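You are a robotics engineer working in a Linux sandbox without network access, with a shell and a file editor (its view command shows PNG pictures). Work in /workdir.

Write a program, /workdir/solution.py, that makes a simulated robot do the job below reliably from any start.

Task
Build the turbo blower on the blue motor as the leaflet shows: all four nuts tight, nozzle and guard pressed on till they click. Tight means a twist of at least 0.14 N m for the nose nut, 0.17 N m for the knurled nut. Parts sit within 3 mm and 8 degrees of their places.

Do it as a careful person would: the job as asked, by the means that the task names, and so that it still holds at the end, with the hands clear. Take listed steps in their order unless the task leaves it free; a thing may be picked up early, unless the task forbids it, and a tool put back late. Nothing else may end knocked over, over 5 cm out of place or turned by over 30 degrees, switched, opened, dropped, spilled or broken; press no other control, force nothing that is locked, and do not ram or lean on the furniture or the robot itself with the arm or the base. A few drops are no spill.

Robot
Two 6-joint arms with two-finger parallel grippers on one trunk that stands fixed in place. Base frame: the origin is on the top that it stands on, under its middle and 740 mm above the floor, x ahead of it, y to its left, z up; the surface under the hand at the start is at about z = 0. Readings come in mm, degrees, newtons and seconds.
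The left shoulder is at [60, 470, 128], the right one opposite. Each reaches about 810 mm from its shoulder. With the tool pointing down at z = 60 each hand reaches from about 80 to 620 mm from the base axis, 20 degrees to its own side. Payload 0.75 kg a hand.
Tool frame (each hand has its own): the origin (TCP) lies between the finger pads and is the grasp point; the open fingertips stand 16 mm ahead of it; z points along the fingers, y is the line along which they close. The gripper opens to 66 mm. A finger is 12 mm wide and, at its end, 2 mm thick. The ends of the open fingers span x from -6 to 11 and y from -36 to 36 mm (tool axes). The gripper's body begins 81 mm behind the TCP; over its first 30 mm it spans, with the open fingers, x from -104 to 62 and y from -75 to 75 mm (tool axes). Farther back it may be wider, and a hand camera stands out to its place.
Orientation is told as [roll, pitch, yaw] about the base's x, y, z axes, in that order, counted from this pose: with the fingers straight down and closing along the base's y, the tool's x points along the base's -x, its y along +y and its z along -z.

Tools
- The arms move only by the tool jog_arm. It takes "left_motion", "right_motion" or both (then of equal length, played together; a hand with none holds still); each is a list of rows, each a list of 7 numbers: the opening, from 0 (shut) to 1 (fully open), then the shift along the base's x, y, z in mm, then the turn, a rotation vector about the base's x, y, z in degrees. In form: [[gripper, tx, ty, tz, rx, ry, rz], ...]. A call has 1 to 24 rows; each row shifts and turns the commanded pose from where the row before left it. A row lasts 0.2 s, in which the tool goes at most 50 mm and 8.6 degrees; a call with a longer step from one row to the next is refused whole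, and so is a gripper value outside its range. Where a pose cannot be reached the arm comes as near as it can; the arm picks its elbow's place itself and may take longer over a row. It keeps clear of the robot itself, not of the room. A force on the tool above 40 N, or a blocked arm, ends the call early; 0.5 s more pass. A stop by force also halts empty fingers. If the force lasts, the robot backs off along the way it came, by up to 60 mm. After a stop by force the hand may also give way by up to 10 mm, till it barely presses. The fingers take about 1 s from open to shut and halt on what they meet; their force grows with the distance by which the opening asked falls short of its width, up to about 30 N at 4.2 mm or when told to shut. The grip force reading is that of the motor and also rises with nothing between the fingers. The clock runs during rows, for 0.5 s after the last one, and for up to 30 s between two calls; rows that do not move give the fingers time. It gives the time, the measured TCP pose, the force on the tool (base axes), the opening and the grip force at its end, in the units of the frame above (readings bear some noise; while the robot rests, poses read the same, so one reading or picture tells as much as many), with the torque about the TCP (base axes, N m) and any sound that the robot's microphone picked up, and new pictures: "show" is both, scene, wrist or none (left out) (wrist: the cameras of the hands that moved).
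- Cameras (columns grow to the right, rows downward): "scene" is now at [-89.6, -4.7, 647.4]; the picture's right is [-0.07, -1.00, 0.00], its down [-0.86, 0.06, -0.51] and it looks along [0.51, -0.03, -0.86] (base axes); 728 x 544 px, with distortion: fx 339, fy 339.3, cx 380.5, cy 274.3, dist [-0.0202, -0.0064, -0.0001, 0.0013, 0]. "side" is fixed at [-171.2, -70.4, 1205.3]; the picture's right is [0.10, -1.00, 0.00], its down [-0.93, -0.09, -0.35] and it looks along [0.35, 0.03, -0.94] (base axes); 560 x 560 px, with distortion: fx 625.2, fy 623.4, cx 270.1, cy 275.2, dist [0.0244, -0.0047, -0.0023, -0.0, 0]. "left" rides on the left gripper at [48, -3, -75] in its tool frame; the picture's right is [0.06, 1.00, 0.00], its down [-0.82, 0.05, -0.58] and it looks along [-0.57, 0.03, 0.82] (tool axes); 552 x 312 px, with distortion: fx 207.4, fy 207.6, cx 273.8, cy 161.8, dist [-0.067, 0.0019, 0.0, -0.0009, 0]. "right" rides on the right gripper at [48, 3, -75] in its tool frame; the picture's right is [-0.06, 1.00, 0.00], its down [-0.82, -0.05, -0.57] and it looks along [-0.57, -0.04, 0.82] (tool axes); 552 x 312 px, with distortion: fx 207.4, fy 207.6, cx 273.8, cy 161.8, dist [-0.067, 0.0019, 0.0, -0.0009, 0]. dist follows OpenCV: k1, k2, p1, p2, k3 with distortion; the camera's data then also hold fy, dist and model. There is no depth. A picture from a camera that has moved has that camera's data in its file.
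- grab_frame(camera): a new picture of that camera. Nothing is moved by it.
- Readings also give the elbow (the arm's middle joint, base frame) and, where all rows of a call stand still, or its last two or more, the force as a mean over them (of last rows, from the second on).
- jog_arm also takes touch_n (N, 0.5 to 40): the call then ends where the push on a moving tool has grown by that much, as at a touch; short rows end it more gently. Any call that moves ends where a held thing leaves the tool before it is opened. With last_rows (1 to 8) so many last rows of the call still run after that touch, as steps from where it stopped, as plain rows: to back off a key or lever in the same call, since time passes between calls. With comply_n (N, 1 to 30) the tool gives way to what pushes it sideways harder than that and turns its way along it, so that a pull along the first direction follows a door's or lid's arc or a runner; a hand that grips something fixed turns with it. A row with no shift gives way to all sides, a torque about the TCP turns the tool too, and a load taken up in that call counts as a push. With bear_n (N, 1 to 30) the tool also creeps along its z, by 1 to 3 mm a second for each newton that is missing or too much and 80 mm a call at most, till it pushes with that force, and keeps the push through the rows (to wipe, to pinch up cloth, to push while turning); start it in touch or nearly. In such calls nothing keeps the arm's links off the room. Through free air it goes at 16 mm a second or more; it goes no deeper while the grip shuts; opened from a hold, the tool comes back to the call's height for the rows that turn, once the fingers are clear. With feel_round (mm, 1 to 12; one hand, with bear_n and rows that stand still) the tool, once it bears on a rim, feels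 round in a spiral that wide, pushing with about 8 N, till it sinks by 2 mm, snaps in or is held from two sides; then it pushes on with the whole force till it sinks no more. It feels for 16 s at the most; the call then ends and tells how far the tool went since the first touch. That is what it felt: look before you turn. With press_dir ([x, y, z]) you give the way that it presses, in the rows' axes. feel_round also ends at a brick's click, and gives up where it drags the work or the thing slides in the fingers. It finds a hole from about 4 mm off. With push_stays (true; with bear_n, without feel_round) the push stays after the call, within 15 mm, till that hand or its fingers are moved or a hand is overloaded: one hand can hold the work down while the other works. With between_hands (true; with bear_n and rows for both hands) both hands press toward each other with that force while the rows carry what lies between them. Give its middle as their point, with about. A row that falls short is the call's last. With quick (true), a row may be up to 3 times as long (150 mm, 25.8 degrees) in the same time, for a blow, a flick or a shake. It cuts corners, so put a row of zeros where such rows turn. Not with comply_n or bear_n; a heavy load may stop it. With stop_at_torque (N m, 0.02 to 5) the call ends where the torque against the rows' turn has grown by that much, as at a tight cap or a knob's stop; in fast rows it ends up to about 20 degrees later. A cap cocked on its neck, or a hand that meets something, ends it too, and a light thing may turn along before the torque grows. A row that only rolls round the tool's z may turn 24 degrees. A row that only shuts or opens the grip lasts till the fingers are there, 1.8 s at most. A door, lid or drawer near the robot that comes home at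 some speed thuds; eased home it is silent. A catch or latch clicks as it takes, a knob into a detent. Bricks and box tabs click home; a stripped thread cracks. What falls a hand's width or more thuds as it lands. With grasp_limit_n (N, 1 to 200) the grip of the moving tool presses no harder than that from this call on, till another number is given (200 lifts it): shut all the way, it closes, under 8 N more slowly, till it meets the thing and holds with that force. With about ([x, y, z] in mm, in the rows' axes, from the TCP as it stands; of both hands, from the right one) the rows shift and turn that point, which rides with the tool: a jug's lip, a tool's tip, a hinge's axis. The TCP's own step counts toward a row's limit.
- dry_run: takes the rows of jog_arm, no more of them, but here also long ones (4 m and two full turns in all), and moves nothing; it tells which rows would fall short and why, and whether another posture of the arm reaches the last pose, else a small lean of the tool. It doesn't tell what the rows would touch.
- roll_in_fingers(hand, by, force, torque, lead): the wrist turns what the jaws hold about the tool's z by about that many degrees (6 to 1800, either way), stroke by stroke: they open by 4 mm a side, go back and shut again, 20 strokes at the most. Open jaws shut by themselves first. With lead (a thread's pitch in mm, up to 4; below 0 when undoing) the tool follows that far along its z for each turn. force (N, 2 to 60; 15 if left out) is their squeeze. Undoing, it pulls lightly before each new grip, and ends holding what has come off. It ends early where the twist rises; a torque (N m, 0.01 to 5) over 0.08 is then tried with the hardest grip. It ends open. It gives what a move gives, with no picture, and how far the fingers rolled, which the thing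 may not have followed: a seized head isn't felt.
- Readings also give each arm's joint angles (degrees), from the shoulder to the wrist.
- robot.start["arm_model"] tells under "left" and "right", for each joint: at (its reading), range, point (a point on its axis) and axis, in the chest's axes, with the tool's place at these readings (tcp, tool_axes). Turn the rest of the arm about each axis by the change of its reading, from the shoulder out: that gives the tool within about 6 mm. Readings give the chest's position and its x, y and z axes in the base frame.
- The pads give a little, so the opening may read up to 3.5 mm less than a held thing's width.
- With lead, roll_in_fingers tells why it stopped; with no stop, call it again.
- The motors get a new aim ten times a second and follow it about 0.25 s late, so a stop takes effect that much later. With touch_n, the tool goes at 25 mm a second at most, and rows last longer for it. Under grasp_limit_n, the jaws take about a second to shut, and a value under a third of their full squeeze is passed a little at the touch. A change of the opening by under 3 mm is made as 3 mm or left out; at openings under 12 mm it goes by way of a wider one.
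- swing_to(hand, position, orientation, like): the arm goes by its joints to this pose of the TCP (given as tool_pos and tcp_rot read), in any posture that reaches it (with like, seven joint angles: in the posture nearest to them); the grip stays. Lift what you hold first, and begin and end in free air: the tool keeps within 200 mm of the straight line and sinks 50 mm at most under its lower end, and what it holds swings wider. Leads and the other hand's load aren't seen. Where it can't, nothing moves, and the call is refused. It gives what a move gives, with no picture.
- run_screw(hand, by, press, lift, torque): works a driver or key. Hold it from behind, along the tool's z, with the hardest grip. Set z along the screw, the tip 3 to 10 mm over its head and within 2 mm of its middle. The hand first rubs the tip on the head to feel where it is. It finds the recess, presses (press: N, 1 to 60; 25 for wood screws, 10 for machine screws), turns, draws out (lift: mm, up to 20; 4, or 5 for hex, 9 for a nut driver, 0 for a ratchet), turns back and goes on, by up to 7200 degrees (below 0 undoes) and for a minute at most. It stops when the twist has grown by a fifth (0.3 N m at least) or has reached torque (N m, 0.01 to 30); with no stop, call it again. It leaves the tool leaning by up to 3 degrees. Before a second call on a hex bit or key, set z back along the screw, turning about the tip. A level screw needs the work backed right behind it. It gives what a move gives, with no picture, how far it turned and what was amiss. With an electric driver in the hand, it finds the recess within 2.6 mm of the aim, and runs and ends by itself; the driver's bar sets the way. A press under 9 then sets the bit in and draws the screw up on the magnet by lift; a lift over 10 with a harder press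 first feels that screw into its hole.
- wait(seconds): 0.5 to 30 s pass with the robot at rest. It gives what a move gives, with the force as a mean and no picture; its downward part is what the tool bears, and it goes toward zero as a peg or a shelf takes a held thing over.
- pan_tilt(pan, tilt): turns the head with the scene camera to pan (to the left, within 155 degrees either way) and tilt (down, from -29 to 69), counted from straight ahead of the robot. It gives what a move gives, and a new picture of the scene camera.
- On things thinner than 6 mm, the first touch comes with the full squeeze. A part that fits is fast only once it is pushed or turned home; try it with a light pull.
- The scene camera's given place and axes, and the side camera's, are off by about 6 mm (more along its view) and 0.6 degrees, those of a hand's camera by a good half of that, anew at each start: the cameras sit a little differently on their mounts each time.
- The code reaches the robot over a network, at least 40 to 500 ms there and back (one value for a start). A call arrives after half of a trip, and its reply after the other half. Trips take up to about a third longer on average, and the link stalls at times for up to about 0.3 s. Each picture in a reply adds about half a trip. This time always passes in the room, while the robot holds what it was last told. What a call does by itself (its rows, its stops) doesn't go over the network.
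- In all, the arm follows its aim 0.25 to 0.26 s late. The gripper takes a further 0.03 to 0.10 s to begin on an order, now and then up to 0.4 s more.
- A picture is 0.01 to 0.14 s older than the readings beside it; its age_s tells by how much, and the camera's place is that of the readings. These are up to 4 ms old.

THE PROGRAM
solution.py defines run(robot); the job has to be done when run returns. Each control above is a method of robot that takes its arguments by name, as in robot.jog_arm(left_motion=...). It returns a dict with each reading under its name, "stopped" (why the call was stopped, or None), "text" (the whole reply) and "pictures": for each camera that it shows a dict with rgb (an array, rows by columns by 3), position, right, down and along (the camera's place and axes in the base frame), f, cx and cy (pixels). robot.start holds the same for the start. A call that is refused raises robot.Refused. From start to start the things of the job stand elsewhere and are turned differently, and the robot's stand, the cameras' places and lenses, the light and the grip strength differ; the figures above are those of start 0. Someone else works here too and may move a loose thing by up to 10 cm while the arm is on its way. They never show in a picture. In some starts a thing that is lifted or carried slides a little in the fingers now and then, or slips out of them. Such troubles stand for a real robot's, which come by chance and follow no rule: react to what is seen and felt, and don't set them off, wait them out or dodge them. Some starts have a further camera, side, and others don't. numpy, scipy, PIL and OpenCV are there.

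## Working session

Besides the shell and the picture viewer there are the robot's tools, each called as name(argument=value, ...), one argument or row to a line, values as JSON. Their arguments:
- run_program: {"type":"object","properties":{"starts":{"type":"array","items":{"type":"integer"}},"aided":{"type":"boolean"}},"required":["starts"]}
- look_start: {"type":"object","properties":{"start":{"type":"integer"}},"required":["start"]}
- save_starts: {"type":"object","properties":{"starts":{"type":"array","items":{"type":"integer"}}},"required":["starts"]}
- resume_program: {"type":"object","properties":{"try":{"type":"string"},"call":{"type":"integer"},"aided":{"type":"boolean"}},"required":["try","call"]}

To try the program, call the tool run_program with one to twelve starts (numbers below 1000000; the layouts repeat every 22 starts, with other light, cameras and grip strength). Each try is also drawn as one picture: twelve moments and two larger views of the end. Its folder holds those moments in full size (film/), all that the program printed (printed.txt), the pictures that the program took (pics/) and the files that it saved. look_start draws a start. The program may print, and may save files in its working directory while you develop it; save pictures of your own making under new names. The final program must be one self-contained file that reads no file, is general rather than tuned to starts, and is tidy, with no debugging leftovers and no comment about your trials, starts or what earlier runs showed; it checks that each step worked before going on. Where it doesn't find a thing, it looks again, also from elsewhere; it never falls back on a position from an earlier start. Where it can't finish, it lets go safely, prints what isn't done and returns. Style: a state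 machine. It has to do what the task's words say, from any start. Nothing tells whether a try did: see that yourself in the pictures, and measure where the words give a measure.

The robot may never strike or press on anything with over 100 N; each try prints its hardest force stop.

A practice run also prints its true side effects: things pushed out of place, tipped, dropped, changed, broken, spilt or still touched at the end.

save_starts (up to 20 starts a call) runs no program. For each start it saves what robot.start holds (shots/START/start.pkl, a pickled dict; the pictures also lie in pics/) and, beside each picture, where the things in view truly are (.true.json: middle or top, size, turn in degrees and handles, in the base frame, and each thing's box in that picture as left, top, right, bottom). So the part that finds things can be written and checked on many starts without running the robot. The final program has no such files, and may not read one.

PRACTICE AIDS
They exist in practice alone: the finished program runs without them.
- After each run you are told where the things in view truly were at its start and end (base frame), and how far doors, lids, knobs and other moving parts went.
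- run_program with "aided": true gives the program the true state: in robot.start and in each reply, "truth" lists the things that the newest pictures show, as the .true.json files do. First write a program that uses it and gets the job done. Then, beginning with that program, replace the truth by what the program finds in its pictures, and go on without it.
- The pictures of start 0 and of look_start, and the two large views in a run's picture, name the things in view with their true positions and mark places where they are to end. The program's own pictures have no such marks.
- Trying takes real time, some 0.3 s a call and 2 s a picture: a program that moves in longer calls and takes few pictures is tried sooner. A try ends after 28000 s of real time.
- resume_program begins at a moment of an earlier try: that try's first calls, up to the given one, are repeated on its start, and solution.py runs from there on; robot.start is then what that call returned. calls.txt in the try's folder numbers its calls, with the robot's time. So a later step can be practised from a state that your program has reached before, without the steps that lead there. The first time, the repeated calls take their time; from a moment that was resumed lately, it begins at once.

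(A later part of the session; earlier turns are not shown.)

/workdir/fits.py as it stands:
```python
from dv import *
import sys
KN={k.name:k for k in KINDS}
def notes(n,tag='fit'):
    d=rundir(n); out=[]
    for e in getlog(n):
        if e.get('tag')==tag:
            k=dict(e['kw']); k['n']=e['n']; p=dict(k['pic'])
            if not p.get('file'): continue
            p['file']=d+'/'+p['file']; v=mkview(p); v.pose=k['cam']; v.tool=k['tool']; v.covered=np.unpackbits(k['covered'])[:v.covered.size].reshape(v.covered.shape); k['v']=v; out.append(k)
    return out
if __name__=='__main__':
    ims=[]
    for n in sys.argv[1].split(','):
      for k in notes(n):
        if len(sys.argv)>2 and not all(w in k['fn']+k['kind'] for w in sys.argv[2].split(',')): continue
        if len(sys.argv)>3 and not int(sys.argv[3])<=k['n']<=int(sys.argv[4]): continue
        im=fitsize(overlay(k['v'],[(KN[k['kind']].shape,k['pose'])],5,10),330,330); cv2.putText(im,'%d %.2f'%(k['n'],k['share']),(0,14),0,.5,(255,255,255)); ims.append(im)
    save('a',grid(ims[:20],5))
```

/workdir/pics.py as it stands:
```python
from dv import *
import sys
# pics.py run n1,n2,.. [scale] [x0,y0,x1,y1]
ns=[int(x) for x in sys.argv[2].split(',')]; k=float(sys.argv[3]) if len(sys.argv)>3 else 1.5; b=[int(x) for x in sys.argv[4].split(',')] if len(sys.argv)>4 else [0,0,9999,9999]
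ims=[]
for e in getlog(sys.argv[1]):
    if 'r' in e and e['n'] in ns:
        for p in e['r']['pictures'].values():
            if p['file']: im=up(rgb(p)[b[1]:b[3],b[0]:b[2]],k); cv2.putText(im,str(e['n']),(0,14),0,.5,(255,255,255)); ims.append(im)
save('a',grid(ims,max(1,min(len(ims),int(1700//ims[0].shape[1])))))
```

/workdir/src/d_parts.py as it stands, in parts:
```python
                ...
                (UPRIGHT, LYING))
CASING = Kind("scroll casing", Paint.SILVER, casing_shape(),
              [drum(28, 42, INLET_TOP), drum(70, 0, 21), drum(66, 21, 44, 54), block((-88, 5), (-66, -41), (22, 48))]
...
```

```bash
cd /workdir
cat ts.py; python ts.py 25 | cut -c1-260 | head -40
```

```text
import sys,re,glob
import numpy as np
for d in sorted(glob.glob('runs/%03d_start*'%int(sys.argv[1]))):
    L=open(d+'/trace.txt').read().split('\n')
    for i,l in enumerate(L):
        if re.match(r'#\d+ TIGHTEN',l):
            j=i+1
            while not L[j].startswith(('#','!!')): j+=1
            out=[]; last=None
            for x in L[i+1:j]:
                m=re.search(r' w ([\d.]+) gf (\d+).*tips \[([^\]]*)\] tw (\S+) rolled (\S+)',x)
                if not m: continue
                w,gf,t,tw,r=m.groups(); t=np.array(t.split(),float); r=int(r)
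                if last is not None and r>last+3: out.append('%d:%s%s%s'%(r-last,tw.replace('0.','.'),'T' if 'torque grew' in x else 'L' if 'left the' in x else 'F' if 'stopped' in x else '','(%.0f,%.0f w%s)'%(t[0],t[1],w) if np.hypot(*t[:2])>2.5 else ''))
                last=r
            k=j
            while k<len(L) and not re.search('on_motor|^!!',L[k]): k+=1
            print(d[-2:],l.split()[0],l.split()[2],L[i+1].split()[1],'calls',j-i,' '.join(out),'->',re.sub(' +',' ',L[k][L[k].find('share'):])[:150] if 'on_motor' in L[k] else L[k][:60])
t0 #457 nose r calls 54 320:.06 320:.06 320:.03 320:.06 320:.07 320:.07 268:-.17T 15:.16 15:.18 15:.27 15:.14 15:.21 15:.22 -> share 0.88 n 45 seen 1.00 [-0.1 -0.3 -0.1 -0.1 0.1 0. ] near 0.88 far 0.94 [-0.1 -0.7 -1.7 -0.3 0.2 0. ] at [318.6 -48.4 158.4] TRUE 
t0 #551 knurled r calls 50 320:.04 320:.07 321:.03 320:.06 320:.02 320:.05 268:.04T 15:.19 15:.24 15:.30 15:.14 15:.22 15:.30 -> share 0.75 n 76 seen 1.00 [ 0.1 -0.1 -0.5 0.4 -0.4 0. ] near 0.75 far 0.75 [ 0.4 0.3 -1.6 1. -0.6 -0. ] at [ 340.1 -125.5 130.3] TR
t0 #616 knurled r calls 48 320:.05 320:.05 320:.04 320:.05 320:.03 320:.03 269:-.07T 15:.29 15:.18 15:.23 15:.24 15:.20(-3,1 w22.8) 15:.28 -> share 0.72 n 73 seen 1.00 [-0.1 -0.1 -0.2 0.3 0. 0. ] near 0.72 far 0.78 [-0.4 0.2 -0.9 0.6 0.1 0. ] at [257.2 2.5 130
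t0 #683 knurled r calls 56 320:.05 320:.05 320:.07 320:.04 320:.07 320:.07 62:.01L(-7,-2 w0.0) 252:-.02T(15,4 w5.9) -> !! stopped in row 6 (right hand): the force on the tool pass
t2 #386 nose r calls 52 183:-.05F 320:.03 320:.03 320:.00 320:.05 320:.05 320:.05 77:-.22T 15:.28 15:.21 15:.24 15:.23 15:.20 15:.21(2,-3 w19.0) -> share 0.86 n 44 seen 1.00 [ 0.1 -0.1 -0.2 -0. -0. 0. ] near 0.86 far 0.88 [ 0.3 -0.4 -1.9 -0. 0.1 0. ] at [271.3
t2 #477 knurled r calls 55 320:.01 320:.10 320:.06 320:.07 320:.06 320:.04 295:.03T 15:.25 15:.21 15:.35(1,3 w22.7) 15:.16 15:.22 15:.32(1,3 w22.8) -> share 0.74 n 75 seen 1.00 [-0. -0.1 -0.3 0.5 -0.2 0. ] near 0.74 far 0.80 [ 0. 0.1 -0.6 1.2 -0.3 -0. ] at [29
t2 #551 knurled l calls 54 320:.06 320:.09 320:.06 320:.06 320:.12 319:.09 269:-.24T 15:.29 15:.29 15:.33 15:.41(-1,-3 w23.5) 15:.32(-3,-5 w23.3) 15:.24(-5,-4 w22.6) -> share 0.79 n 79 seen 1.00 [ 0.4 -0.3 -0.5 0.3 -0.1 0. ] near 0.79 far 0.78 [ 0.7 -0.1 -1.5 
t2 #642 knurled l calls 56 320:.05 320:.06 320:.05 320:.07 320:.04 320:.04 269:.04T(-3,-0 w22.6) 15:.27 15:.13(2,2 w22.6) 15:.00(5,3 w21.6) 15:.27 15:.19(2,2 w22.6) 15:.04(5,3 w21.5) 15:.19 15:.30(2,2 w22.8) 15:.04(5,3 w21.6) -> share 0.80 n 81 seen 1.00 [-0.2
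t3 #409 nose l calls 47 320:.04 320:.03 320:.05 320:.09 320:.05 320:.07 260:-.17T 15:.16 15:.19 15:.28 15:.14 15:.21 15:.26 -> share 0.82 n 42 seen 1.00 [-0.2 0.2 -0.1 -0.1 -0.1 0. ] near 0.82 far 0.94 [-0.8 -0.4 -3.4 -0.4 0. -0. ] at [324.5 50.9 158.3] TRUE c
t3 #501 knurled r calls 49 320:.06 320:.07 320:.02 320:.06 320:.06 320:.05 284:.02T 15:.31 15:.30 15:.35(-2,-3 w22.8) 15:.21 15:.22 15:.33(-2,-3 w22.8) -> share 0.81 n 82 seen 1.00 [ 0.4 0.2 -0.2 -0.1 -0.1 0. ] near 0.81 far 0.78 [ 0.8 0.4 -1. -0.3 0.1 0. ] at
t3 #587 knurled l calls 53 320:.06 319:.03 320:.05 320:.04 320:.08 320:.05 266:-.04T 15:.32 15:.19(2,3 w22.4) 15:.05(5,4 w21.3) 15:.21 15:.19(2,3 w22.4) 15:.08(5,4 w21.3) -> share 0.71 n 71 seen 1.00 [ 0.4 -0.3 -0.9 0. 0. 0. ] near 0.71 far 0.79 [-0.1 -0.8 -2.
t3 #672 knurled l calls 42 320:.07 320:.06 320:.10 320:.09 320:.11 320:.09 261:-.01T 15:.21 15:.33 15:.19 15:.27 15:.26 15:.24 -> share 0.71 n 72 seen 1.00 [-0.1 -1.2 -0.3 0.3 -0. 0. ] near 0.71 far 0.74 [-0. -0.3 -2.1 0.8 0.1 0. ] at [262.7 101.6 130.5] TRUE 
t4 #502 nose l calls 64 320:.07 320:.05 320:.07 320:.03 320:.08 320:.05 320:.04 249:-.19T 15:.25 15:.20 15:.21 15:.17 15:.20 15:.25 -> share 0.80 n 41 seen 1.00 [ 0.4 -0.7 -0. 0.2 -0.2 0. ] near 0.80 far 0.88 [ 0.6 -0.8 -1.1 0.1 -0.3 -0. ] at [322.4 1.3 158.4]
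t4 #611 knurled r calls 63 320:.03 320:.08 320:.01 319:.03 320:.07 320:.05 278:-.21T(-1,3 w22.7) 15:.25 15:.40(2,1 w22.6) 15:.30(5,0 w22.2) 15:.21 15:.43 15:.29(5,0 w22.2) -> share 0.74 n 75 seen 1.00 [-0.4 -0.2 0. -0.2 0.1 -0. ] near 0.74 far 0.74 [-0.6 -0.3 
t4 #689 knurled r calls 18 320:.07 320:.10 -> !! the right arm does not come to its aim
t7 #374 nose l calls 44 320:.07 320:.04 320:.03 320:-.00 320:.05 320:.04 208:-.12T 15:.13 15:.15 15:.26 15:.30 15:.20 15:.19 -> share 0.81 n 42 seen 1.00 [-0.6 0.2 -0.1 -0.1 -0. 0. ] near 0.81 far 0.87 [-1. 0.2 -1.9 -0.2 0.2 -0. ] at [322.8 97.1 158.3] TRUE c[
t7 #468 knurled l calls 38 320:.05 320:.08 320:.03 320:.02 320:.08 320:.07 272:-.01T(7,-6 w20.5) -> !! stopped in row 9 (left hand): the force on the tool passe
```

```bash
cd /workdir && n=$(grep -n "TIGHTEN knurled" runs/025_start3/trace.txt | head -1 | cut -d: -f1); sed -n "$((n-4)),$((n+75))p" runs/025_start3/trace.txt | sed 's/ \+/ /g; s/\[ /[/g' | cut -c1-170 | awk 'NR<22 || NR>52'
```

```text
 #499 r rows 3 w 22.8 gf 30 F [-4. -7. 0.] rel [-2. -0.2 13.6 0.4 0. 0.1] 
 #500 r rows 2 w 22.8 gf 30 F [-14. -23. -10.] rel [-0.3 0.6 18.4 0.4 0.1 0.2] 
 #501 r rows 8 w 22.8 gf 30 F [13. 21. 5.] rel [0.5 -0.2 10.8 -0.1 0. 0. ] 
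 in_hand knurled nut share 0.70 n 69 seen 1.00 [0.1 -0.1 -0.1 -0.2 -0.3 -0.1] near 0.70 far 0.73 [0.3 -0.2 -0.2 -0.4 -0.8 -0.2] at [342.7 -25.8 141.6] TRUE c[340. -27. 14
#501 TIGHTEN knurled nut left 5 cpu 60
 #502 r rows 3 w 32.9 gf 0 F [11. 18. 4.] tips [-0.9 -0. 18.9] tw 0.05 rolled -75 
 #503 r rows 5 w 32.9 gf 0 F [-1. -0. -5.] tips [0.6 -0.4 19.3] tw -0.04 rolled -160 
 #504 r rows 2 w 32.9 gf 0 F [-4. -6. -9.] tips [-0.1 -0.2 23.4] tw 0.03 rolled -160 
 #505 r rows 1 w 32.9 gf 0 F [5. 8. 2.] tips [0. -0.4 21.4] tw -0.03 rolled -160 
 #506 r rows 3 w 22.8 gf 31 F [2. 4. 0.] tips [0.2 -0.1 21.5] tw -0.01 rolled -160 
 #507 r rows 15 w 22.8 gf 30 F [8. 13. 5.] tips [-0.3 -0.4 20.8] tw 0.06 rolled 160 {'stop_at_torque': 0.1} 
 #508 r rows 3 w 32.5 gf 0 F [10. 15. 5.] tips [-0.3 -0.1 20.6] tw 0.03 rolled 160 
 #509 r rows 15 w 32.5 gf 0 F [-2. -4. -3.] tips [-1.6 0.1 21.9] tw -0.05 rolled -160 
 #510 r rows 2 w 32.5 gf 0 F [-8. -14. -3.] tips [0.2 0.5 22. ] tw 0.00 rolled -160 
 #511 r rows 1 w 32.5 gf 0 F [-0. 0. 1.] tips [-0. 1.5 23.2] tw -0.01 rolled -160 
 #512 r rows 3 w 22.8 gf 30 F [-4. -6. -1.] tips [0.2 0.9 21.9] tw -0.07 rolled -160 
 #513 r rows 15 w 22.8 gf 30 F [1. 0. -0.] tips [-0.6 -0. 21.2] tw 0.07 rolled 160 {'stop_at_torque': 0.1} 
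 #514 r rows 3 w 32.5 gf 0 F [8. 16. 6.] tips [-0.6 0.1 20.8] tw 0.05 rolled 160 
 #515 r rows 15 w 32.5 gf 0 F [-2. -4. -2.] tips [-1.1 0.8 19.3] tw -0.01 rolled -160 
 #516 r rows 3 w 22.8 gf 30 F [-7. -12. -2.] tips [-0.1 0.9 19.6] tw 0.01 rolled -160 
 #517 r rows 15 w 22.8 gf 30 F [-2. -2. 0.] tips [-0.7 -0.1 18.9] tw 0.02 rolled 160 {'stop_at_torque': 0.1} 
 #550 r rows 3 w 22.8 gf 30 F [6. 7. 1.] tips [-2.1 -2.7 14.5] tw 0.33 rolled -115 
#550 RELEASE knurled nut left 5 cpu 60
 #551 r rows 3 w 31.8 gf 0 F [-6. -12. -6.] at [345. -27. 151.] 
 #552 r rows 3 w 31.8 gf 0 F [-14. -23. -9.] at [344. -26. 165.] 
#552 CHECK knurled nut left 5 cpu 60
 #553 r rows 1 w 31.8 gf 0 F [-14. -22. -9.] at [344. -26. 165.] 
 on_motor knurled nut share 0.81 n 82 seen 1.00 [0.4 0.2 -0.2 -0.1 -0.1 0. ] near 0.81 far 0.78 [0.8 0.4 -1. -0.3 0.1 0. ] at [344.2 -26.1 130.7] TRUE c[341. -27. 131.] z
#553 NEXT knurled nut left 4 cpu 60
#554 APPROACH knurled nut left 4 cpu 61
 #556 r rows 30 w 35.7 gf 0 F [2. 2. 6.] at [183. -177. 78.] 
 stock pics/604_right.png -sleeve~[491 -149]
 examine knurled nut share 0.84 n 86 seen 1.00 [0.1 0.3 -0.8 0. 0. -0. ] at [182.9 -176.8 8.1] TRUE c[180. -179. 9.] z[0. 18.] yaw 163 tilt 0
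#556 GRASP knurled nut left 4 cpu 62
 #557 r rows 6 w 35.7 gf 0 F [1. 2. 6.] rel [1.6 -0.9 -11.4 0.5 0. 0.3] 
 sharpen knurled nut share 0.88 n 88 seen 1.00 [0. -0.2 -0.1 0. -0. 0. ] at [182.9 -176.9 8. ] TRUE c[180. -179. 9.] z[0. 18.] yaw 163 tilt 0
 #558 r rows 2 w 35.7 gf 0 F [-5. -12. -0.] rel [-1. -0.6 -11. 0.5 0.1 0.2] 
 #559 r rows 4 w 35.7 gf 0 F [1. 2. 6.] rel [-1.7 -0.1 2. 0.5 0.1 0.1] 
 #560 r rows 2 w 35.7 gf 0 F [4. 8. -6.] rel [0.5 0.4 -2.7 0.1 0.1 -0.1] 
 #561 r rows 2 w 35.7 gf 0 F [1. 3. 6.] rel [0.3 -0.9 2. 0.2 0.2 -0. ] 
 #562 r rows 2 w 35.7 gf 0 F [-3. -5. -6.] rel [0.1 0.2 0.6 0.3 0.3 -0.1] 
 #563 r rows 3 w 22.4 gf 30 F [-2. -6. -1.] rel [-0.6 0.8 0. 0.3 0.2 0.1] 
 #564 r rows 2 w 22.4 gf 30 F [-0. -0. -10.] rel [-0.5 0.8 -6.5 -0.1 0. 0.1] 
 #565 r rows 8 w 22.4 gf 30 F [-0. -0. -10.] rel [-0.5 1.1 -56.4 -0.1 0. 0.1] 
 in_hand knurled nut share 0.81 n 80 seen 1.00 [0.6 -0.1 -0.3 -0.2 -0.1 -0. ] near 0.81 far 0.81 [1. -0.2 -0.7 -0.4 -0.5 -0.1] at [183.6 -175.9 63.8] TRUE c[180. -178. 66
#565 CARRY knurled nut left 4 cpu 62
 #566 r rows 11 w 22.4 gf 30 F [0. 4. 6.] rel [-0.8 0.8 23. 0. 0.2 0. ] 
 in_hand knurled nut share 0.82 n 82 seen 1.00 [0.1 -0.1 -0.1 0.1 -0.3 -0.1] near 0.82 far 0.82 [0.3 -0.1 -0.2 0.1 -0.8 -0.1] at [148.6 0.4 31.6] TRUE c[144. -2. 34.] z[2
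#566 SET_DOWN knurled nut left 4 cpu 63
```

```bash
cd /workdir && for s in 0 2 3 4 7; do echo == $s; awk '/^#[0-9]+ APPROACH scroll/{p=1} /^#[0-9]+ NEXT knurled/{p=0} p' runs/025_start$s/trace.txt | grep -v -E "stock|rows.* at " | awk '/GRASP/{g=1} /CARRY/{g=0} !(g && /rows/)' | sed 's/ \+/ /g; s/\[ /[/g; s/scroll casing//; s/near.*at / at /; s/ gf [0-9]*//; s/z\[.*yaw/yaw/' | cut -c1-150; done | head -120
```

```text
== 0
#515 APPROACH  left 6 cpu 62
 examine  share 0.79 n 187 seen 0.63 [-0. -0.9 -0.5 -0.1 -0. 7.4] at [388.5 -277.5 34.5] TRUE c[380. -275. 35.] yaw 177 tilt 0
#516 GRASP  left 6 cpu 62
 sharpen  share 0.82 n 174 seen 0.58 [-0.2 -0.2 0.1 0. 0.1 -8.1] at [388.3 -277.4 34.6] TRUE c[380. -275. 35.] yaw 177 tilt 0
 in_hand  share 0.81 n 161 seen 0.56 [0.2 0.1 0.2 -0.1 0.2 -2.2]  at [385.8 -279. 88.4] TRUE c[377. -276. 89.] yaw 177 tilt 0
#522 CARRY  left 6 cpu 63
 #524 r rows 40 w 57.0 F [17. 26. 6.] rel [0.8 -0.2 74.2 -1.2 0.8 0.1] 
 in_hand  share 0.76 n 159 seen 0.59 [0.2 0.1 -0.1 0.1 -0.2 2. ]  at [319.4 -48.4 192.8] TRUE c[315. -58. 194.] yaw -98 tilt 1
#524 INSERT  left 6 cpu 63
 #525 r rows 3 w 57.0 F [17. 27. 7.] rel [-0.2 -0.4 65.7 -1.3 0.9 0.1] 
 #526 r rows 2 w 57.0 F [14. 21. 3.] rel [0.2 -0.7 76.3 -0. -0.1 -0.3] 
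 #527 r rows 2 w 57.0 F [3. 4. -5.] rel [0.6 0.9 73.6 0.1 -0.1 -0.4] 
 #528 r rows 2 w 57.0 F [14. 22. 4.] rel [-1.3 -0.9 77.5 0.4 -0.3 -0.3] 
 #529 r rows 2 w 57.0 F [-14. -21. -14.] rel [-0.9 -0.1 81.5 0.7 -0.4 -0.3] 
 #530 r rows 2 w 57.0 F [15. 26. 5.] rel [0.2 0.3 73.2 0.4 -0.2 -0.3] 
 #531 r rows 7 w 57.0 F [16. 24. 4.] rel [0.9 0.9 59.6 0.5 -0.2 -0.3] 
 in_hand  share 0.74 n 154 seen 0.59 [0.1 0. -0. -0. -0. 0.2]  at [318.9 -48.5 178.5] TRUE c[315. -58. 179.] yaw -101 tilt 1
 #532 r rows 15 w 57.0 F [-1. -2. 0.] rel [0.9 0.1 1.6 1. -0.6 -0.1] 
#532 RELEASE  left 6 cpu 63
#534 CHECK  left 6 cpu 63
 on_motor  share 0.60 n 139 seen 0.63 [0.3 -1.3 -0.7 0.4 -0.4 -0.7]  at [318.9 -49.9 118.3] TRUE c[314. -59. 119.] yaw -101 tilt 0
== 2
#443 APPROACH  left 6 cpu 58
 examine  share 0.89 n 340 seen 0.93 [-0.1 0. -1. 0.4 0.1 4.6] at [381.2 -137.5 34. ] TRUE c[386. -131. 35.] yaw 80 tilt 0
#444 GRASP  left 6 cpu 59
 sharpen  share 0.87 n 313 seen 0.88 [-0.2 -0.2 -0.3 -0.1 0. 0.1] at [381.4 -137.4 33.8] TRUE c[386. -131. 35.] yaw 80 tilt 0
 in_hand  share 0.78 n 246 seen 0.86 [-0.7 -0.2 0. -0. 0.3 0. ]  at [378.1 -120. 81.2] TRUE c[383. -113. 82.] yaw 80 tilt 0
#450 CARRY  left 6 cpu 59
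 #454 r rows 73 w 56.6 F [2. 4. 4.] rel [-0.7 -0.6 77.1 -0.7 0.3 0.1] 
 in_hand  share 0.84 n 267 seen 0.86 [-0.1 0. 0.2 0.2 0.2 0. ]  at [271.3 49.3 196.7] TRUE c[265. 40. 198.] yaw -90 tilt 1
#454 INSERT  left 6 cpu 60
 #455 r rows 3 w 56.6 F [15. 28. 7.] rel [0.5 -0.9 67.9 -0.9 0.3 -0.2] 
 #456 r rows 2 w 56.6 F [2. 5. -9.] rel [0.1 -1. 71. -0.7 0.1 0.1] 
 #457 r rows 2 w 56.6 F [-13. -24. -17.] rel [-1. -0.5 80.7 -0.2 -0.1 0.1] 
 #458 r rows 2 w 56.6 F [5. 11. 6.] rel [-0. 0.2 78.1 -0.1 -0. 0. ] 
 #459 r rows 8 w 56.6 F [15. 30. 7.] rel [0.7 0.7 61.9 -0.3 -0. 0.4] 
 in_hand  share 0.83 n 261 seen 0.86 [-0.1 0.1 -0. 0.1 0.1 0. ]  at [272.7 50.3 181.2] TRUE c[266. 41. 182.] yaw -90 tilt 0
 #460 r rows 15 w 56.6 F [5. 9. 7.] rel [0.7 1.3 -1. 0.3 0.1 -0. ] 
#460 RELEASE  left 6 cpu 60
#462 CHECK  left 6 cpu 60
 on_motor  share 0.61 n 234 seen 0.94 [0.9 -0.2 -0.9 -0.4 0.4 -0.2]  at [272.5 50.6 118.1] TRUE c[266. 42. 119.] yaw -90 tilt 0
== 3
#461 APPROACH  left 6 cpu 54
 examine  share 0.87 n 279 seen 0.93 [-10.8 -2.7 0.1 -0.2 -0.2 7.8] at [457.5 -206.6 35.1] TRUE c[446. -204. 35.] yaw -172 tilt 0
#463 APPROACH  left 6 cpu 56
 examine  share 0.88 n 285 seen 0.95 [0.3 -0.1 -0.3 -0. -0. -0. ] at [457.5 -206.9 34.8] TRUE c[446. -204. 35.] yaw -172 tilt 0
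#464 GRASP  left 6 cpu 57
 sharpen  share 0.84 n 258 seen 0.92 [-0.2 0.2 0.4 0.1 -0.1 -0. ] at [457.6 -206.6 35.2] TRUE c[446. -204. 35.] yaw -172 tilt 0
 in_hand  share 0.87 n 202 seen 0.79 [0. 0.1 0.1 0.3 -0.1 -0.1]  at [439.3 -200.5 81.5] TRUE c[428. -198. 81.] yaw -171 tilt 1
#470 CARRY  left 6 cpu 57
 #472 r rows 38 w 57.0 F [-8. -19. -12.] rel [-1.8 -1.2 73.7 -0.9 0.4 0.2] 
 in_hand  share 0.78 n 182 seen 0.79 [0.1 0.2 -0. 0.2 -0.1 -0. ]  at [322.3 51. 192.9] TRUE c[314. 41. 194.] yaw -90 tilt 1
#472 INSERT  left 6 cpu 58
 #473 r rows 3 w 57.0 F [13. 28. 8.] rel [-1.8 -0.7 70.7 -0.8 0.4 0.1] 
 #474 r rows 2 w 57.0 F [12. 28. 5.] rel [2.3 -1. 68.5 -0.5 0.3 0. ] 
 #475 r rows 2 w 57.0 F [-12. -29. -17.] rel [-2.1 0.6 80.1 -0.2 0. -0.3] 
 #476 r rows 2 w 57.0 F [14. 32. 9.] rel [1.9 -0.3 73.6 -0.3 0. 0.1] 
 #477 r rows 2 w 57.0 F [15. 32. 8.] rel [-0.4 0.4 72.2 -0.4 0.2 -0.1] 
 #478 r rows 2 w 57.0 F [-12. -24. -16.] rel [-0.6 -0.4 77.3 -0.3 0.2 -0.1] 
 #479 r rows 8 w 57.0 F [13. 31. 7.] rel [0.2 1.3 67.8 -0.2 0.2 -0.2] 
 in_hand  share 0.79 n 183 seen 0.78 [0. 0. -0. 0.1 -0. 0. ]  at [323.9 52.9 187.1] TRUE c[316. 42. 188.] yaw -90 tilt 0
 #480 r rows 15 w 57.0 F [-1. -1. -9.] rel [0.9 1.2 0.6 0.1 -0. -0.4] 
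#480 RELEASE  left 6 cpu 58
#482 CHECK  left 6 cpu 58
 on_motor  share 0.74 n 201 seen 0.79 [0.1 0.3 -0.5 -0.8 -0.2 -0.3]  at [324.3 51.9 118.5] TRUE c[316. 42. 119.] yaw -90 tilt 0
== 4
#570 APPROACH  left 6 cpu 63
 examine  share 0.87 n 297 seen 0.83 [-2.1 2.3 -0.1 -0. -0.1 -2.1] at [473.6 -197.8 34.9] TRUE c[464. -204. 35.] yaw -122 tilt 0
#572 GRASP  left 6 cpu 64
 sharpen  share 0.87 n 286 seen 0.84 [-0. -0.2 0.2 -0. -0. 0. ] at [473.5 -198. 35.1] TRUE c[464. -204. 35.] yaw -122 tilt 0
 in_hand  share 0.84 n 262 seen 0.87 [-0.1 0.8 0.4 0.3 0. -0.1]  at [466.8 -206.9 80.7] TRUE c[458. -213. 81.] yaw -122 tilt 1
#582 CARRY  left 6 cpu 65
 #584 r rows 27 w 57.0 F [2. 1. 3.] rel [-2.2 -0.3 77.9 -0.7 0.5 0.3] 
 in_hand  share 0.84 n 265 seen 0.88 [-0. -0.1 0. -0. -0. -0. ]  at [320.2 0.3 196.6] TRUE c[315. -9. 198.] yaw -90 tilt 0
#584 INSERT  left 6 cpu 65
 #585 r rows 3 w 57.0 F [18. 31. 8.] rel [-2.3 -0.5 65. -1. 0.6 0.6] 
 #586 r rows 2 w 57.0 F [4. 6. -9.] rel [0.6 -1.2 74.6 -0.1 0.1 -0.5] 
 #587 r rows 2 w 57.0 F [-4. -6. -4.] rel [-1.2 0.6 80.5 0.3 -0.1 -0.5] 
 #588 r rows 2 w 57.0 F [13. 25. 8.] rel [1.2 0.4 78.7 0.4 -0.1 -0.6] 
 #589 r rows 2 w 57.0 F [18. 31. 8.] rel [0.3 0.7 69.6 0.1 -0.1 -0.4] 
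 #590 r rows 2 w 57.0 F [-13. -22. -16.] rel [-0.2 -1.1 77.2 0. -0.2 -0.3] 
 #591 r rows 2 w 57.0 F [-15. -25. -16.] rel [-0.2 0.1 79.2 0.2 -0.3 -0.3] 
 #592 r rows 8 w 57.0 F [18. 29. 7.] rel [-0. 1.1 63.2 0.1 -0.2 -0.3] 
 in_hand  share 0.86 n 270 seen 0.87 [0. 0.1 -0. 0.1 -0. 0. ]  at [321.8 1.6 182.1] TRUE c[316. -8. 183.] yaw -90 tilt 1
 #593 r rows 15 w 57.0 F [12. 21. 6.] rel [0.3 1.9 -1.2 0.4 -0.2 -0.4] 
#593 RELEASE  left 6 cpu 65
#595 CHECK  left 6 cpu 65
 on_motor  share 0.64 n 243 seen 0.93 [0.7 0.4 -1.2 -0.4 -0. -0.1]  at [322.3 1.6 117.8] TRUE c[317. -8. 119.] yaw -90 tilt 0
== 7
#422 APPROACH  left 6 cpu 53
 examine  share 0.89 n 234 seen 0.69 [-0.9 0.6 -1.8 -0.3 0.2 1.5] at [476.5 -129.8 33.2] TRUE c[467. -124. 35.] yaw -163 tilt 0
#424 GRASP  left 6 cpu 54
 sharpen  share 0.90 n 205 seen 0.63 [0. -0.4 0.2 -0.2 -0. -0. ] at [476.2 -129.8 33.3] TRUE c[467. -124. 35.] yaw -163 tilt 0
 in_hand  share 0.84 n 170 seen 0.58 [0.9 0.1 0.5 -0.2 0.2 0.2]  at [475.7 -131.1 80.2] TRUE c[466. -125. 82.] yaw -163 tilt 1
#429 CARRY  left 6 cpu 54
 #431 r rows 25 w 57.0 F [15. 12. -4.] rel [-2.1 -0.5 20.4 -0.3 0.7 -0.1] 
 in_hand  share 0.82 n 166 seen 0.58 [-0.1 0. -0. -0. 0.2 -0.1]  at [388.2 -180.5 54.9] TRUE c[384. -185. 56.] yaw -90 tilt 0
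#431 SET_DOWN  left 6 cpu 55
 #432 r rows 4 w 57.0 F [2. 3. 4.] rel [-2.1 0.1 -0.6 -0.2 0.8 0.1] 
 #433 r rows 2 w 57.0 F [-5. -3. -7.] rel [-1.2 -2.5 2.5 -0.6 1.1 0.1] 
 #434 r rows 2 w 57.0 F [15. 12. -4.] rel [1.8 1.2 4.7 0.2 -0.6 -0.3] 
 #435 r rows 2 w 57.0 F [15. 13. -5.] rel [0.2 0.5 4.5 0.3 -0.6 -0.3] 
 #436 r rows 4 w 57.0 F [4. 4. 6.] rel [0.5 0.8 0.2 0.3 -0.6 -0.3] 
 #437 r rows 3 w 65.9 F [5. 3. 4.] rel [-0.1 0.6 -0.4 0.2 -0.6 -0.2] 
#438 APPROACH  left 6 cpu 55
 examine  share 0.89 n 255 seen 0.90 [-0.4 -0.2 -1.5 -0.1 0.3 -0.4] at [389.7 -179.6 33.5] TRUE c[386. -184. 35.] yaw -90 tilt 0
#439 GRASP  left 6 cpu 56
 sharpen  share 0.88 n 226 seen 0.87 [0.3 0. -0.1 0.1 -0.1 -0. ] at [389.9 -179.6 33.4] TRUE c[386. -184. 35.] yaw -90 tilt 0
 in_hand  share 0.89 n 179 seen 0.73 [0.1 0.8 0.9 0.2 -0.2 0.1]  at [378.4 -201.6 82.8] TRUE c[375. -206. 84.] yaw -90 tilt 0
#445 CARRY  left 6 cpu 57
 #447 r rows 35 w 57.0 F [-12. -28. -15.] rel [-2.6 -2.5 70.7 -1.7 1. 0.2] 
 in_hand  share 0.83 n 166 seen 0.73 [0.1 -0.1 0. 0. -0.1 0. ]  at [320.8 94.8 188.6] TRUE c[314. 90. 190.] yaw -90 tilt 2
#447 INSERT  left 6 cpu 57
 #448 r rows 3 w 57.0 F [16. 36. 8.] rel [-1.3 -0.6 63.4 -1.4 0.9 -0.1] 
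 #449 r rows 2 w 57.0 F [15. 32. 8.] rel [-0. 0.8 76.8 0.2 0.1 -0.1] 
 #450 r rows 2 w 57.0 F [16. 34. 8.] rel [-0.3 0.4 77.5 0.2 0. -0. ] 
 #451 r rows 8 w 57.0 F [15. 35. 7.] rel [-0.3 -0. 64.9 0.2 -0.1 0.1] 
 in_hand  share 0.82 n 164 seen 0.73 [-0. 0. -0. 0. 0. 0.]  at [322.2 96. 183. ] TRUE c[315. 91. 184.] yaw -90 tilt 0
 #452 r rows 15 w 57.0 F [10. 24. 4.] rel [-0.7 -0. 0.3 0.6 -0.1 0.3] 
```

```bash
cd /workdir && sed -n 60,217p src/b_vision.py; cat src/c_shapes.py | sed -n 1,108p | grep -A14 "class Group"
```

```text
        depth = np.maximum(points[..., 2], 1e-3)
        x, y = np.clip(points[..., 0] / depth, -6, 6), np.clip(points[..., 1] / depth, -6, 6)
        k1, k2, p1, p2, k3 = self.dist
        r = np.minimum(x * x + y * y, 4.3)
        gain = 1 + r * (k1 + r * (k2 + r * k3))
        bent = np.stack([x * gain + 2 * p1 * x * y + p2 * (r + 2 * x * x),
                         y * gain + 2 * p2 * x * y + p1 * (r + 2 * y * y)], -1)
        return self.centre + self.focal * bent

    def pixels(self, points):
        return self.lens(carry(inv(self.pose), points))

    def scale(self, points):
        """Pixels a millimetre at these points."""
        return self.focal[0] / np.maximum((points - self.pose[:3, 3]) @ self.pose[:3, 2], 1)

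    def rays(self, pixels):
        matrix = np.array([[self.focal[0], 0, self.centre[0]], [0, self.focal[1], self.centre[1]], [0, 0, 1]])
        flat = cv2.undistortPoints(np.asarray(pixels, float).reshape(-1, 1, 2), matrix, self.dist)[:, 0]
        return unit(np.c_[flat, np.ones(len(flat))]) @ self.pose[:3, :3].T

    def on_level(self, pixels, height):
        rays = self.rays(pixels)
        return self.pose[:3, 3] + rays * ((height - self.pose[2, 3]) / np.minimum(rays[:, 2], -1e-3))[:, None]

    def shows(self, pixels, covered=None):
        covered = self.covered if covered is None else covered
        rows, columns = covered.shape
        u, v = np.rint(pixels[..., 0]).astype(int), np.rint(pixels[..., 1]).astype(int)
        inside = (u >= 2) & (u < columns - 2) & (v >= 2) & (v < rows - 2)
        return inside & (covered[np.clip(v, 0, rows - 1), np.clip(u, 0, columns - 1)] == 0)

    def cover(self, hulls, margin=2, onto=None):
        """The mask with the outlines of these convex point sets (base frame) added."""
        mask = (self.covered if onto is None else onto).copy()
        for points in hulls:
            local = carry(inv(self.pose), points)
            local = local[local[:, 2] > 5]
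            if len(local) > 2:
                outline = cv2.convexHull(np.rint(self.lens(local)).astype(np.int32))
                cv2.fillConvexPoly(mask, outline, 1)
                if margin:
                    cv2.polylines(mask, [outline], True, 1, 2 * margin + 1)
        return mask


class Edges:
    """Points on a thing's visible edges, with the way along each edge, the way out of it and its cue."""

    def __init__(self, points, along, out, cue):
        self.points = np.reshape(points, (-1, 3))
        self.along = np.broadcast_to(along, self.points.shape)
        self.out = np.broadcast_to(out, self.points.shape)
        self.cue = np.broadcast_to(cue, len(self.points)).astype(int)

    def __getitem__(self, keep):
        return Edges(self.points[keep], self.along[keep], self.out[keep], self.cue[keep])

    def moved(self, frame):
        return Edges(carry(frame, self.points), self.along @ frame[:3, :3].T, self.out @ frame[:3, :3].T, self.cue)

    @staticmethod
    def join(parts):
        return Edges(*(np.concatenate([getattr(p, name) for p in parts]) for name in ("points", "along", "out", "cue")))

    @staticmethod
    def circle(radius, height, cue, step=2.0):
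        out = spokes(np.linspace(0, 360, int(np.clip(2 * np.pi * radius / step, 14, 110)), endpoint=False))
        return Edges(radius * out + height * UP, np.cross(UP, out), out, cue)

    @staticmethod
    def line(a, b, out, cue, step=2.0):
        a, b = np.asarray(a, float), np.asarray(b, float)
        count = max(1, int(round(norm(b - a) / step)) - 1)
        return Edges(a + np.outer(np.arange(1, count + 1) / (count + 1), b - a), unit(b - a), out, cue)

    def in_picture(self, view, to_camera):
        """Pixels of the points and the unit normals there, pointing out."""
        at = view.lens(carry(to_camera, self.points))
        along = unit(view.lens(carry(to_camera, self.points + 0.1 * self.along)) - at)
        normal = np.stack([along[:, 1], -along[:, 0]], -1)
        outward = view.lens(carry(to_camera, self.points + 0.1 * self.out)) - at
        return at, normal * np.where((outward * normal).sum(1) < 0, -1, 1)[:, None]


def find_steps(view, at, normal, cue, reach):
    """Along each normal, the offset of the best colour step that has the right cue, and whether there is one."""
    offsets = np.arange(-reach - 1.5, reach + 1.51, 0.5)
    colours = sample(view.colour, at[:, None] + normal[:, None] * offsets[:, None])
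    rows = np.arange(len(at))
    level = cues(colours)[rows, :, cue]
    size = norm(colours[:, 4:] - colours[:, :-4])
    offsets = offsets[2:-2]
    fits = (level[:, :-4] - level[:, 4:] >= CUE_STEP[cue][:, None])[:, 1:-1]
    peak = fits & (size[:, 1:-1] >= size[:, :-2]) & (size[:, 1:-1] >= size[:, 2:]) & (size[:, 1:-1] > 0.04)
    worth = peak * np.sqrt(size[:, 1:-1]) * np.exp(-0.5 * (offsets[1:-1] / reach) ** 2)
    best = worth.argmax(1) + 1
    before, top, after = size[rows, best - 1], size[rows, best], size[rows, best + 1]
    between = np.clip(0.5 * (before - after) / np.minimum(before - 2 * top + after, -1e-6), -1, 1)
    return offsets[best] + 0.5 * between, peak.any(1)


class Fit:
    """A shape's pose in the base frame as one picture has it, and how well its edges were met."""

    def __init__(self, frame, share=0.0, count=0, seen=0.0, information=None):
        self.pose, self.share, self.count, self.seen, self.information = frame, share, count, seen, information


def spread_about(axes, frame, deviations):
    """Deviations along and about some axes (a pose), as a spread for a shape that has this pose."""
    relative = inv(frame) @ axes
    rotation, lever = relative[:3, :3], np.radians(np.cross(relative[:3, 3], relative[:3, :3].T).T)
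    return np.block([[rotation, lever], [0 * rotation, rotation]]) * deviations


def fit_shape(view, shape, guess, spread, reaches=(4, 3, 2, 1.5), covered=None, start=None):
    """Move a shape from a guess onto its edges. spread: how far it may be off along and about its own axes."""
    spread = np.asarray(spread, float)
    spread = np.diag(spread) if spread.ndim == 1 else spread
    prior = inv(view.pose) @ guess
    x = np.zeros(spread.shape[1])
    if start is not None:
        x = np.linalg.lstsq(spread, untwist(inv(guess) @ start), rcond=None)[0]
    for reach in reaches:
        to_camera = prior @ twist(spread @ x)
        edges = shape.edges(inv(to_camera)[:3, 3])
        at, normal = edges.in_picture(view, to_camera)
        visible = view.shows(at, covered)
        if visible.sum() < 6:
            return Fit(guess)
        edges, at, normal = edges[visible], at[visible], normal[visible]
        offset, found = find_steps(view, at, normal, edges.cue, reach)
        slope = np.array([((view.lens(carry(prior @ twist(spread @ (x + 1e-3 * e)), edges.points)) - at)
                           * normal).sum(1) for e in np.eye(len(x))]).T / 1e-3
        step = np.zeros(len(x))
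        for width in np.linspace(reach, 0.3 * reach, 4):
            weight = found / (1 + ((offset - slope @ step) / width) ** 2) ** 2 / 0.6 ** 2
            information = slope.T @ (slope * weight[:, None])
            step = np.linalg.solve(information + np.eye(len(x)), slope.T @ (weight * offset) - x)
        x += step
    met = found & (np.abs(offset - slope @ step) < 0.8)
    return Fit(guess @ twist(spread @ x), met.mean(), met.sum(), visible.mean(), information)


def edge_scores(view, edges, frames, covered=None):
    """For each of many poses of the same edges, how much of them the picture shows (-1 to 1)."""
    local = inv(view.pose) @ frames
    points = np.stack([edges.points, edges.points + 0.1 * edges.along, edges.points + 0.1 * edges.out])
    at, ahead, outside = view.lens(np.einsum("fij,knj->kfni", local[:, :3, :3], points) + local[:, None, :3, 3])
    along = unit(ahead - at)
    normal = np.stack([along[..., 1], -along[..., 0]], -1)
    normal *= np.where(((outside - at) * normal).sum(-1) < 0, -1.4, 1.4)[..., None]
    pick = np.broadcast_to(edges.cue[None, :, None], (*at.shape[:2], 1))
    step = np.take_along_axis(cues(sample(view.colour, at - normal)) - cues(sample(view.colour, at + normal)), pick, 2)
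    value = np.clip(step[..., 0] / (4 * CUE_STEP[edges.cue] + 1e-6), -1, 1)
    visible = view.shows(at, covered) & (edges.cue != ANY)
    return (value * visible).sum(1) / np.maximum(visible.sum(1), 0.4 * len(edges.points))
class Group:
    """Several shapes at their poses; the turned ones hide the others."""

    def __init__(self, members):
        self.members = members

    def edges(self, eye):
        parts = []
        for shape, frame in self.members:
            edges = shape.edges(carry(inv(frame), eye)).moved(frame)
            for other, other_frame in self.members:
                if other is not shape and isinstance(other, Turned) and len(edges.points):
                    back = inv(other_frame)
                    edges = edges[~other.hides(carry(back, edges.points), carry(back, eye))]
            parts.append(edges)
```

```bash
cd /workdir && cat showfit.py; python pics.py 25_0 516,517,522,524 1.5
```

```text
from fits import *
# showfit.py runs filter [from to] [scale]: whole pictures with the fit
ims=[]; k_=float(sys.argv[5]) if len(sys.argv)>5 else 1
for n in sys.argv[1].split(','):
  for k in notes(n):
    if not all(w in k['fn']+k['kind'] for w in sys.argv[2].split(',')): continue
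    if len(sys.argv)>3 and not int(sys.argv[3])<=k['n']<=int(sys.argv[4]): continue
    im=overlay(k['v'],[(KN[k['kind']].shape,k['pose'])],2,10,[0,0,999,999]); im=cv2.resize(im,None,fx=k_/2,fy=k_/2,interpolation=cv2.INTER_AREA)
    cv2.putText(im,'%s %d %s %.2f'%(n,k['n'],k['fn'],k['share']),(0,14),0,.5,(255,255,255)); ims.append(im)
save('a',grid(ims[:12],max(1,int(1700//ims[0].shape[1]))))
```

View /workdir/v/a.png

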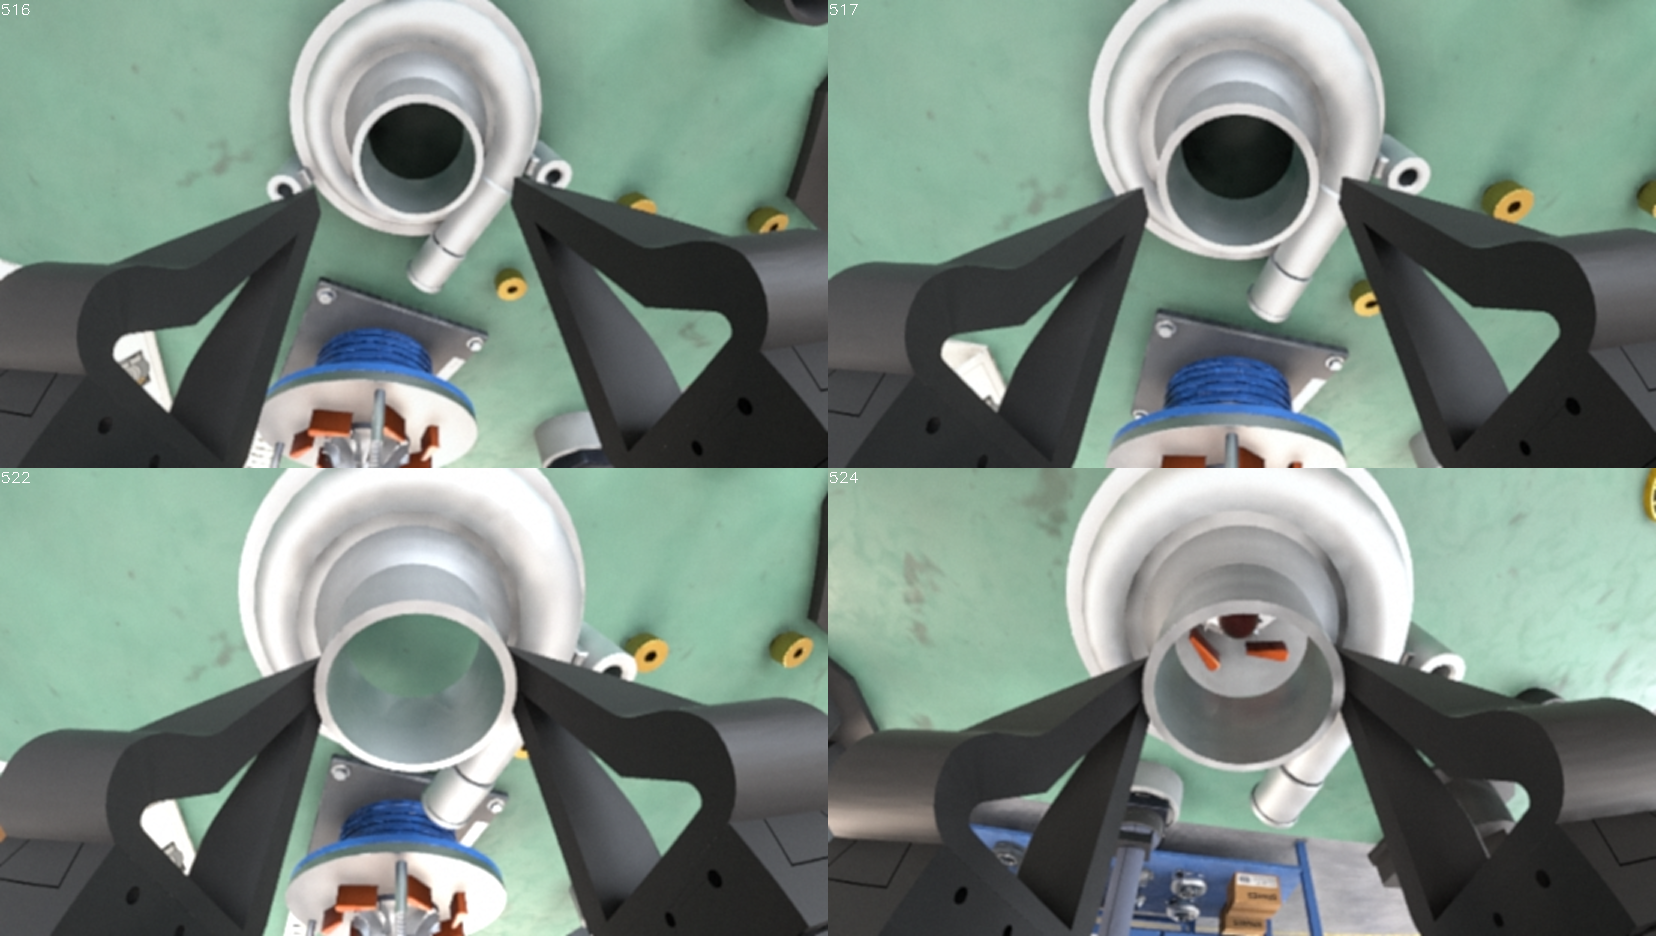

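```bash
cd /workdir && cat fits.py; sed -n 1,58p src/b_vision.py; sed -n 1,60p src/c_shapes.py
```

```text
from dv import *
import sys
KN={k.name:k for k in KINDS}
def notes(n,tag='fit'):
    d=rundir(n); out=[]
    for e in getlog(n):
        if e.get('tag')==tag:
            k=dict(e['kw']); k['n']=e['n']; p=dict(k['pic'])
            if not p.get('file'): continue
            p['file']=d+'/'+p['file']; v=mkview(p); v.pose=k['cam']; v.tool=k['tool']; v.covered=np.unpackbits(k['covered'])[:v.covered.size].reshape(v.covered.shape); k['v']=v; out.append(k)
    return out
if __name__=='__main__':
    ims=[]
    for n in sys.argv[1].split(','):
      for k in notes(n):
        if len(sys.argv)>2 and not all(w in k['fn']+k['kind'] for w in sys.argv[2].split(',')): continue
        if len(sys.argv)>3 and not int(sys.argv[3])<=k['n']<=int(sys.argv[4]): continue
        im=fitsize(overlay(k['v'],[(KN[k['kind']].shape,k['pose'])],5,10),330,330); cv2.putText(im,'%d %.2f'%(k['n'],k['share']),(0,14),0,.5,(255,255,255)); ims.append(im)
    save('a',grid(ims[:20],5))


# ---------------------------------------------------------------- pictures and edge fitting

BRIGHT, DARK, ORANGE, BRASS, GREY, ANY = range(6)  # what is higher inside an edge than outside
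CUE_STEP = np.array([0.10, 0.10, 0.025, 0.018, 0.012, 0.0])  # the least step of each cue that counts


def cues(colour):
    r, g, b = colour[..., 0], colour[..., 1], colour[..., 2]
    total = r + g + b + 0.12
    light = np.log(np.maximum(total, 0.05))
    return np.stack([light, -light, (r - g) / total, (0.5 * (r + g) - b) / total, (r - g) / total, 0 * r], -1)


def sample(image, pixels):
    flat = np.clip(pixels.reshape(-1, 2), -9, 9999).astype(np.float32)
    count = len(flat)
    flat = np.concatenate([flat, np.zeros((-count % 256 or 256, 2), np.float32)]).reshape(-1, 256, 2)
    values = cv2.remap(image, flat, None, cv2.INTER_CUBIC, borderMode=cv2.BORDER_REPLICATE)
    return values.reshape(-1, *image.shape[2:])[:count].reshape(*pixels.shape[:-1], *image.shape[2:])


class Paint(enum.IntEnum):
    BENCH, HIDDEN, SILVER, BLACK, RED, ORANGE, BRASS, YELLOW = range(8)


def paints(colour):
    """Each pixel's paint, told by how its hue and brightness differ from those of the green bench."""
    colour = cv2.GaussianBlur(colour, (0, 0), 0.6)
    r, g, b = np.moveaxis(colour, -1, 0)
    green = (g > 1.12 * r) & (g > 1.02 * b) & (g > 0.2)
    bench = np.median(colour[green], 0) if green.sum() > 400 else np.array([0.47, 0.61, 0.53])
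    r, light, b = np.moveaxis(np.log((colour + 0.03) / (bench + 0.03)), -1, 0)
    strength, hue = np.hypot(r - light, b - light), np.degrees(np.arctan2(b - light, r - light))
    bright = light > 0.25
    even = cv2.morphologyEx(light, cv2.MORPH_GRADIENT, np.ones((9, 9))) < 0.2
    rules = {Paint.RED: (strength > 0.45) & (hue > -8) & (hue < 14),
             Paint.ORANGE: (strength > 0.42) & (hue < 0) & (hue > np.where(light < -0.6, -54, -36)) & ~bright,
             Paint.YELLOW: (strength > 0.65) & (hue < -55) & (hue > -110) & (light > -0.5),
             Paint.BRASS: (strength > np.where(bright, 0.2, 0.26)) & (hue < np.where(bright, -8, -24)) & (hue > -110),
             Paint.BENCH: (strength < np.select([(hue < -24) | (hue > 100), even], [0.27, 0.22], 0.15)) & (light > -0.85),
             Paint.SILVER: light > -0.2}
    return np.select(list(rules.values()), list(rules), Paint.BLACK).astype(np.uint8)


class View:
    """A picture with its lens, the camera's pose in the base frame and a mask of covered pixels."""

    def __init__(self, picture):
        self.colour = picture["rgb"].astype(np.float32) / 255
        self.focal = np.array([picture["f"], picture.get("fy", picture["f"])], float)
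        self.centre = np.array([picture["cx"], picture["cy"]], float)
        self.dist = np.array(picture.get("dist", np.zeros(5)), float)
        u, _, vt = np.linalg.svd(np.array([picture["right"], picture["down"], picture["along"]], float).T)
        self.pose = pose(u @ vt, picture["position"])
        self.covered = np.zeros(self.colour.shape[:2], np.uint8)



# ---------------------------------------------------------------- shapes

class Turned:
    """A solid of revolution about z. profile: its closed section as (radius, height), counter-clockwise.
    rims: (radius, height, cue) of its sharp circles. flanks: (index in the profile, cue) of its outline's sides."""

    def __init__(self, profile, rims, flanks=(), step=1.6):
        self.profile = np.array(profile, float)
        self.flanks, self.step = flanks, step
        self.rims = Edges.join([Edges.circle(r, z, cue, step) for r, z, cue, *_ in rims])
        self.rim_outline_only = np.concatenate(
            [np.full(len(Edges.circle(r, z, cue, step).points), bool(only)) for r, z, cue, *only in rims])

    def hides(self, points, eye):
        """Which points (in the shape's frame) the solid hides from the eye."""
        way = eye - points
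        (r0, z0), (r1, z1) = self.profile.T, np.roll(self.profile, -1, 0).T
        dr, dz = r1 - r0, np.where(np.abs(z1 - z0) < 1e-3, 1e-3, z1 - z0)
        base = r0 + (points[:, 2:] - z0) * dr / dz
        gain = way[:, 2:] * dr / dz
        a = (way[:, :2] ** 2).sum(1)[:, None] - gain ** 2
        b = (points[:, :2] * way[:, :2]).sum(1)[:, None] - base * gain
        c = (points[:, :2] ** 2).sum(1)[:, None] - base ** 2
        square = b * b - a * c
        root = np.sqrt(np.maximum(square, 0))
        hidden = np.zeros(len(points), bool)
        for sign in (-1, 1):
            t = (sign * root - b) / np.where(np.abs(a) < 1e-9, 1e-9, a)
            share = (points[:, 2:] + t * way[:, 2:] - z0) / dz
            hidden |= ((square > 0) & (t * norm(way)[:, None] > 0.7) & (t < 1) & (share >= 0) & (share <= 1)).any(1)
        return hidden

    def edges(self, eye):
        rims = self.rims
        behind = rims.points + 0.4 * rims.out + 60 * unit(rims.points - eye)
        parts = [rims[~(self.rim_outline_only & self.hides(behind, eye))]]
        for index, cue in self.flanks:
            (r0, z0), (r1, z1) = self.profile[index], self.profile[index + 1]
            cosine = (r0 + (eye[2] - z0) * (r1 - r0) / (z1 - z0)) / max(norm(eye[:2]), 1e-6)
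            if abs(cosine) < 0.9:
                for out in spokes(bearing_of(eye) + np.degrees(np.arccos(cosine)) * np.array([-1, 1])):
                    parts.append(Edges.line(r0 * out + z0 * UP, r1 * out + z1 * UP, out, cue, self.step))
        edges = Edges.join(parts)
        return edges[~self.hides(edges.points + 0.15 * edges.out * (edges.cue != DARK)[:, None], eye)]


class Prism:
    """A convex outline (counter-clockwise) drawn up along z. A face that is seen almost edge-on counts as hidden."""

    def __init__(self, outline, bottom, top, cue):
        self.low = np.c_[outline, np.full(len(outline), bottom)]
        self.high = np.c_[outline, np.full(len(outline), top)]
        self.normals = unit(np.cross(np.roll(self.low, -1, 0) - self.low, UP))
        self.cue = cue

    def edges(self, eye):
        facing = (unit(eye - self.low) * self.normals).sum(1) > 0.07
        parts = []
```

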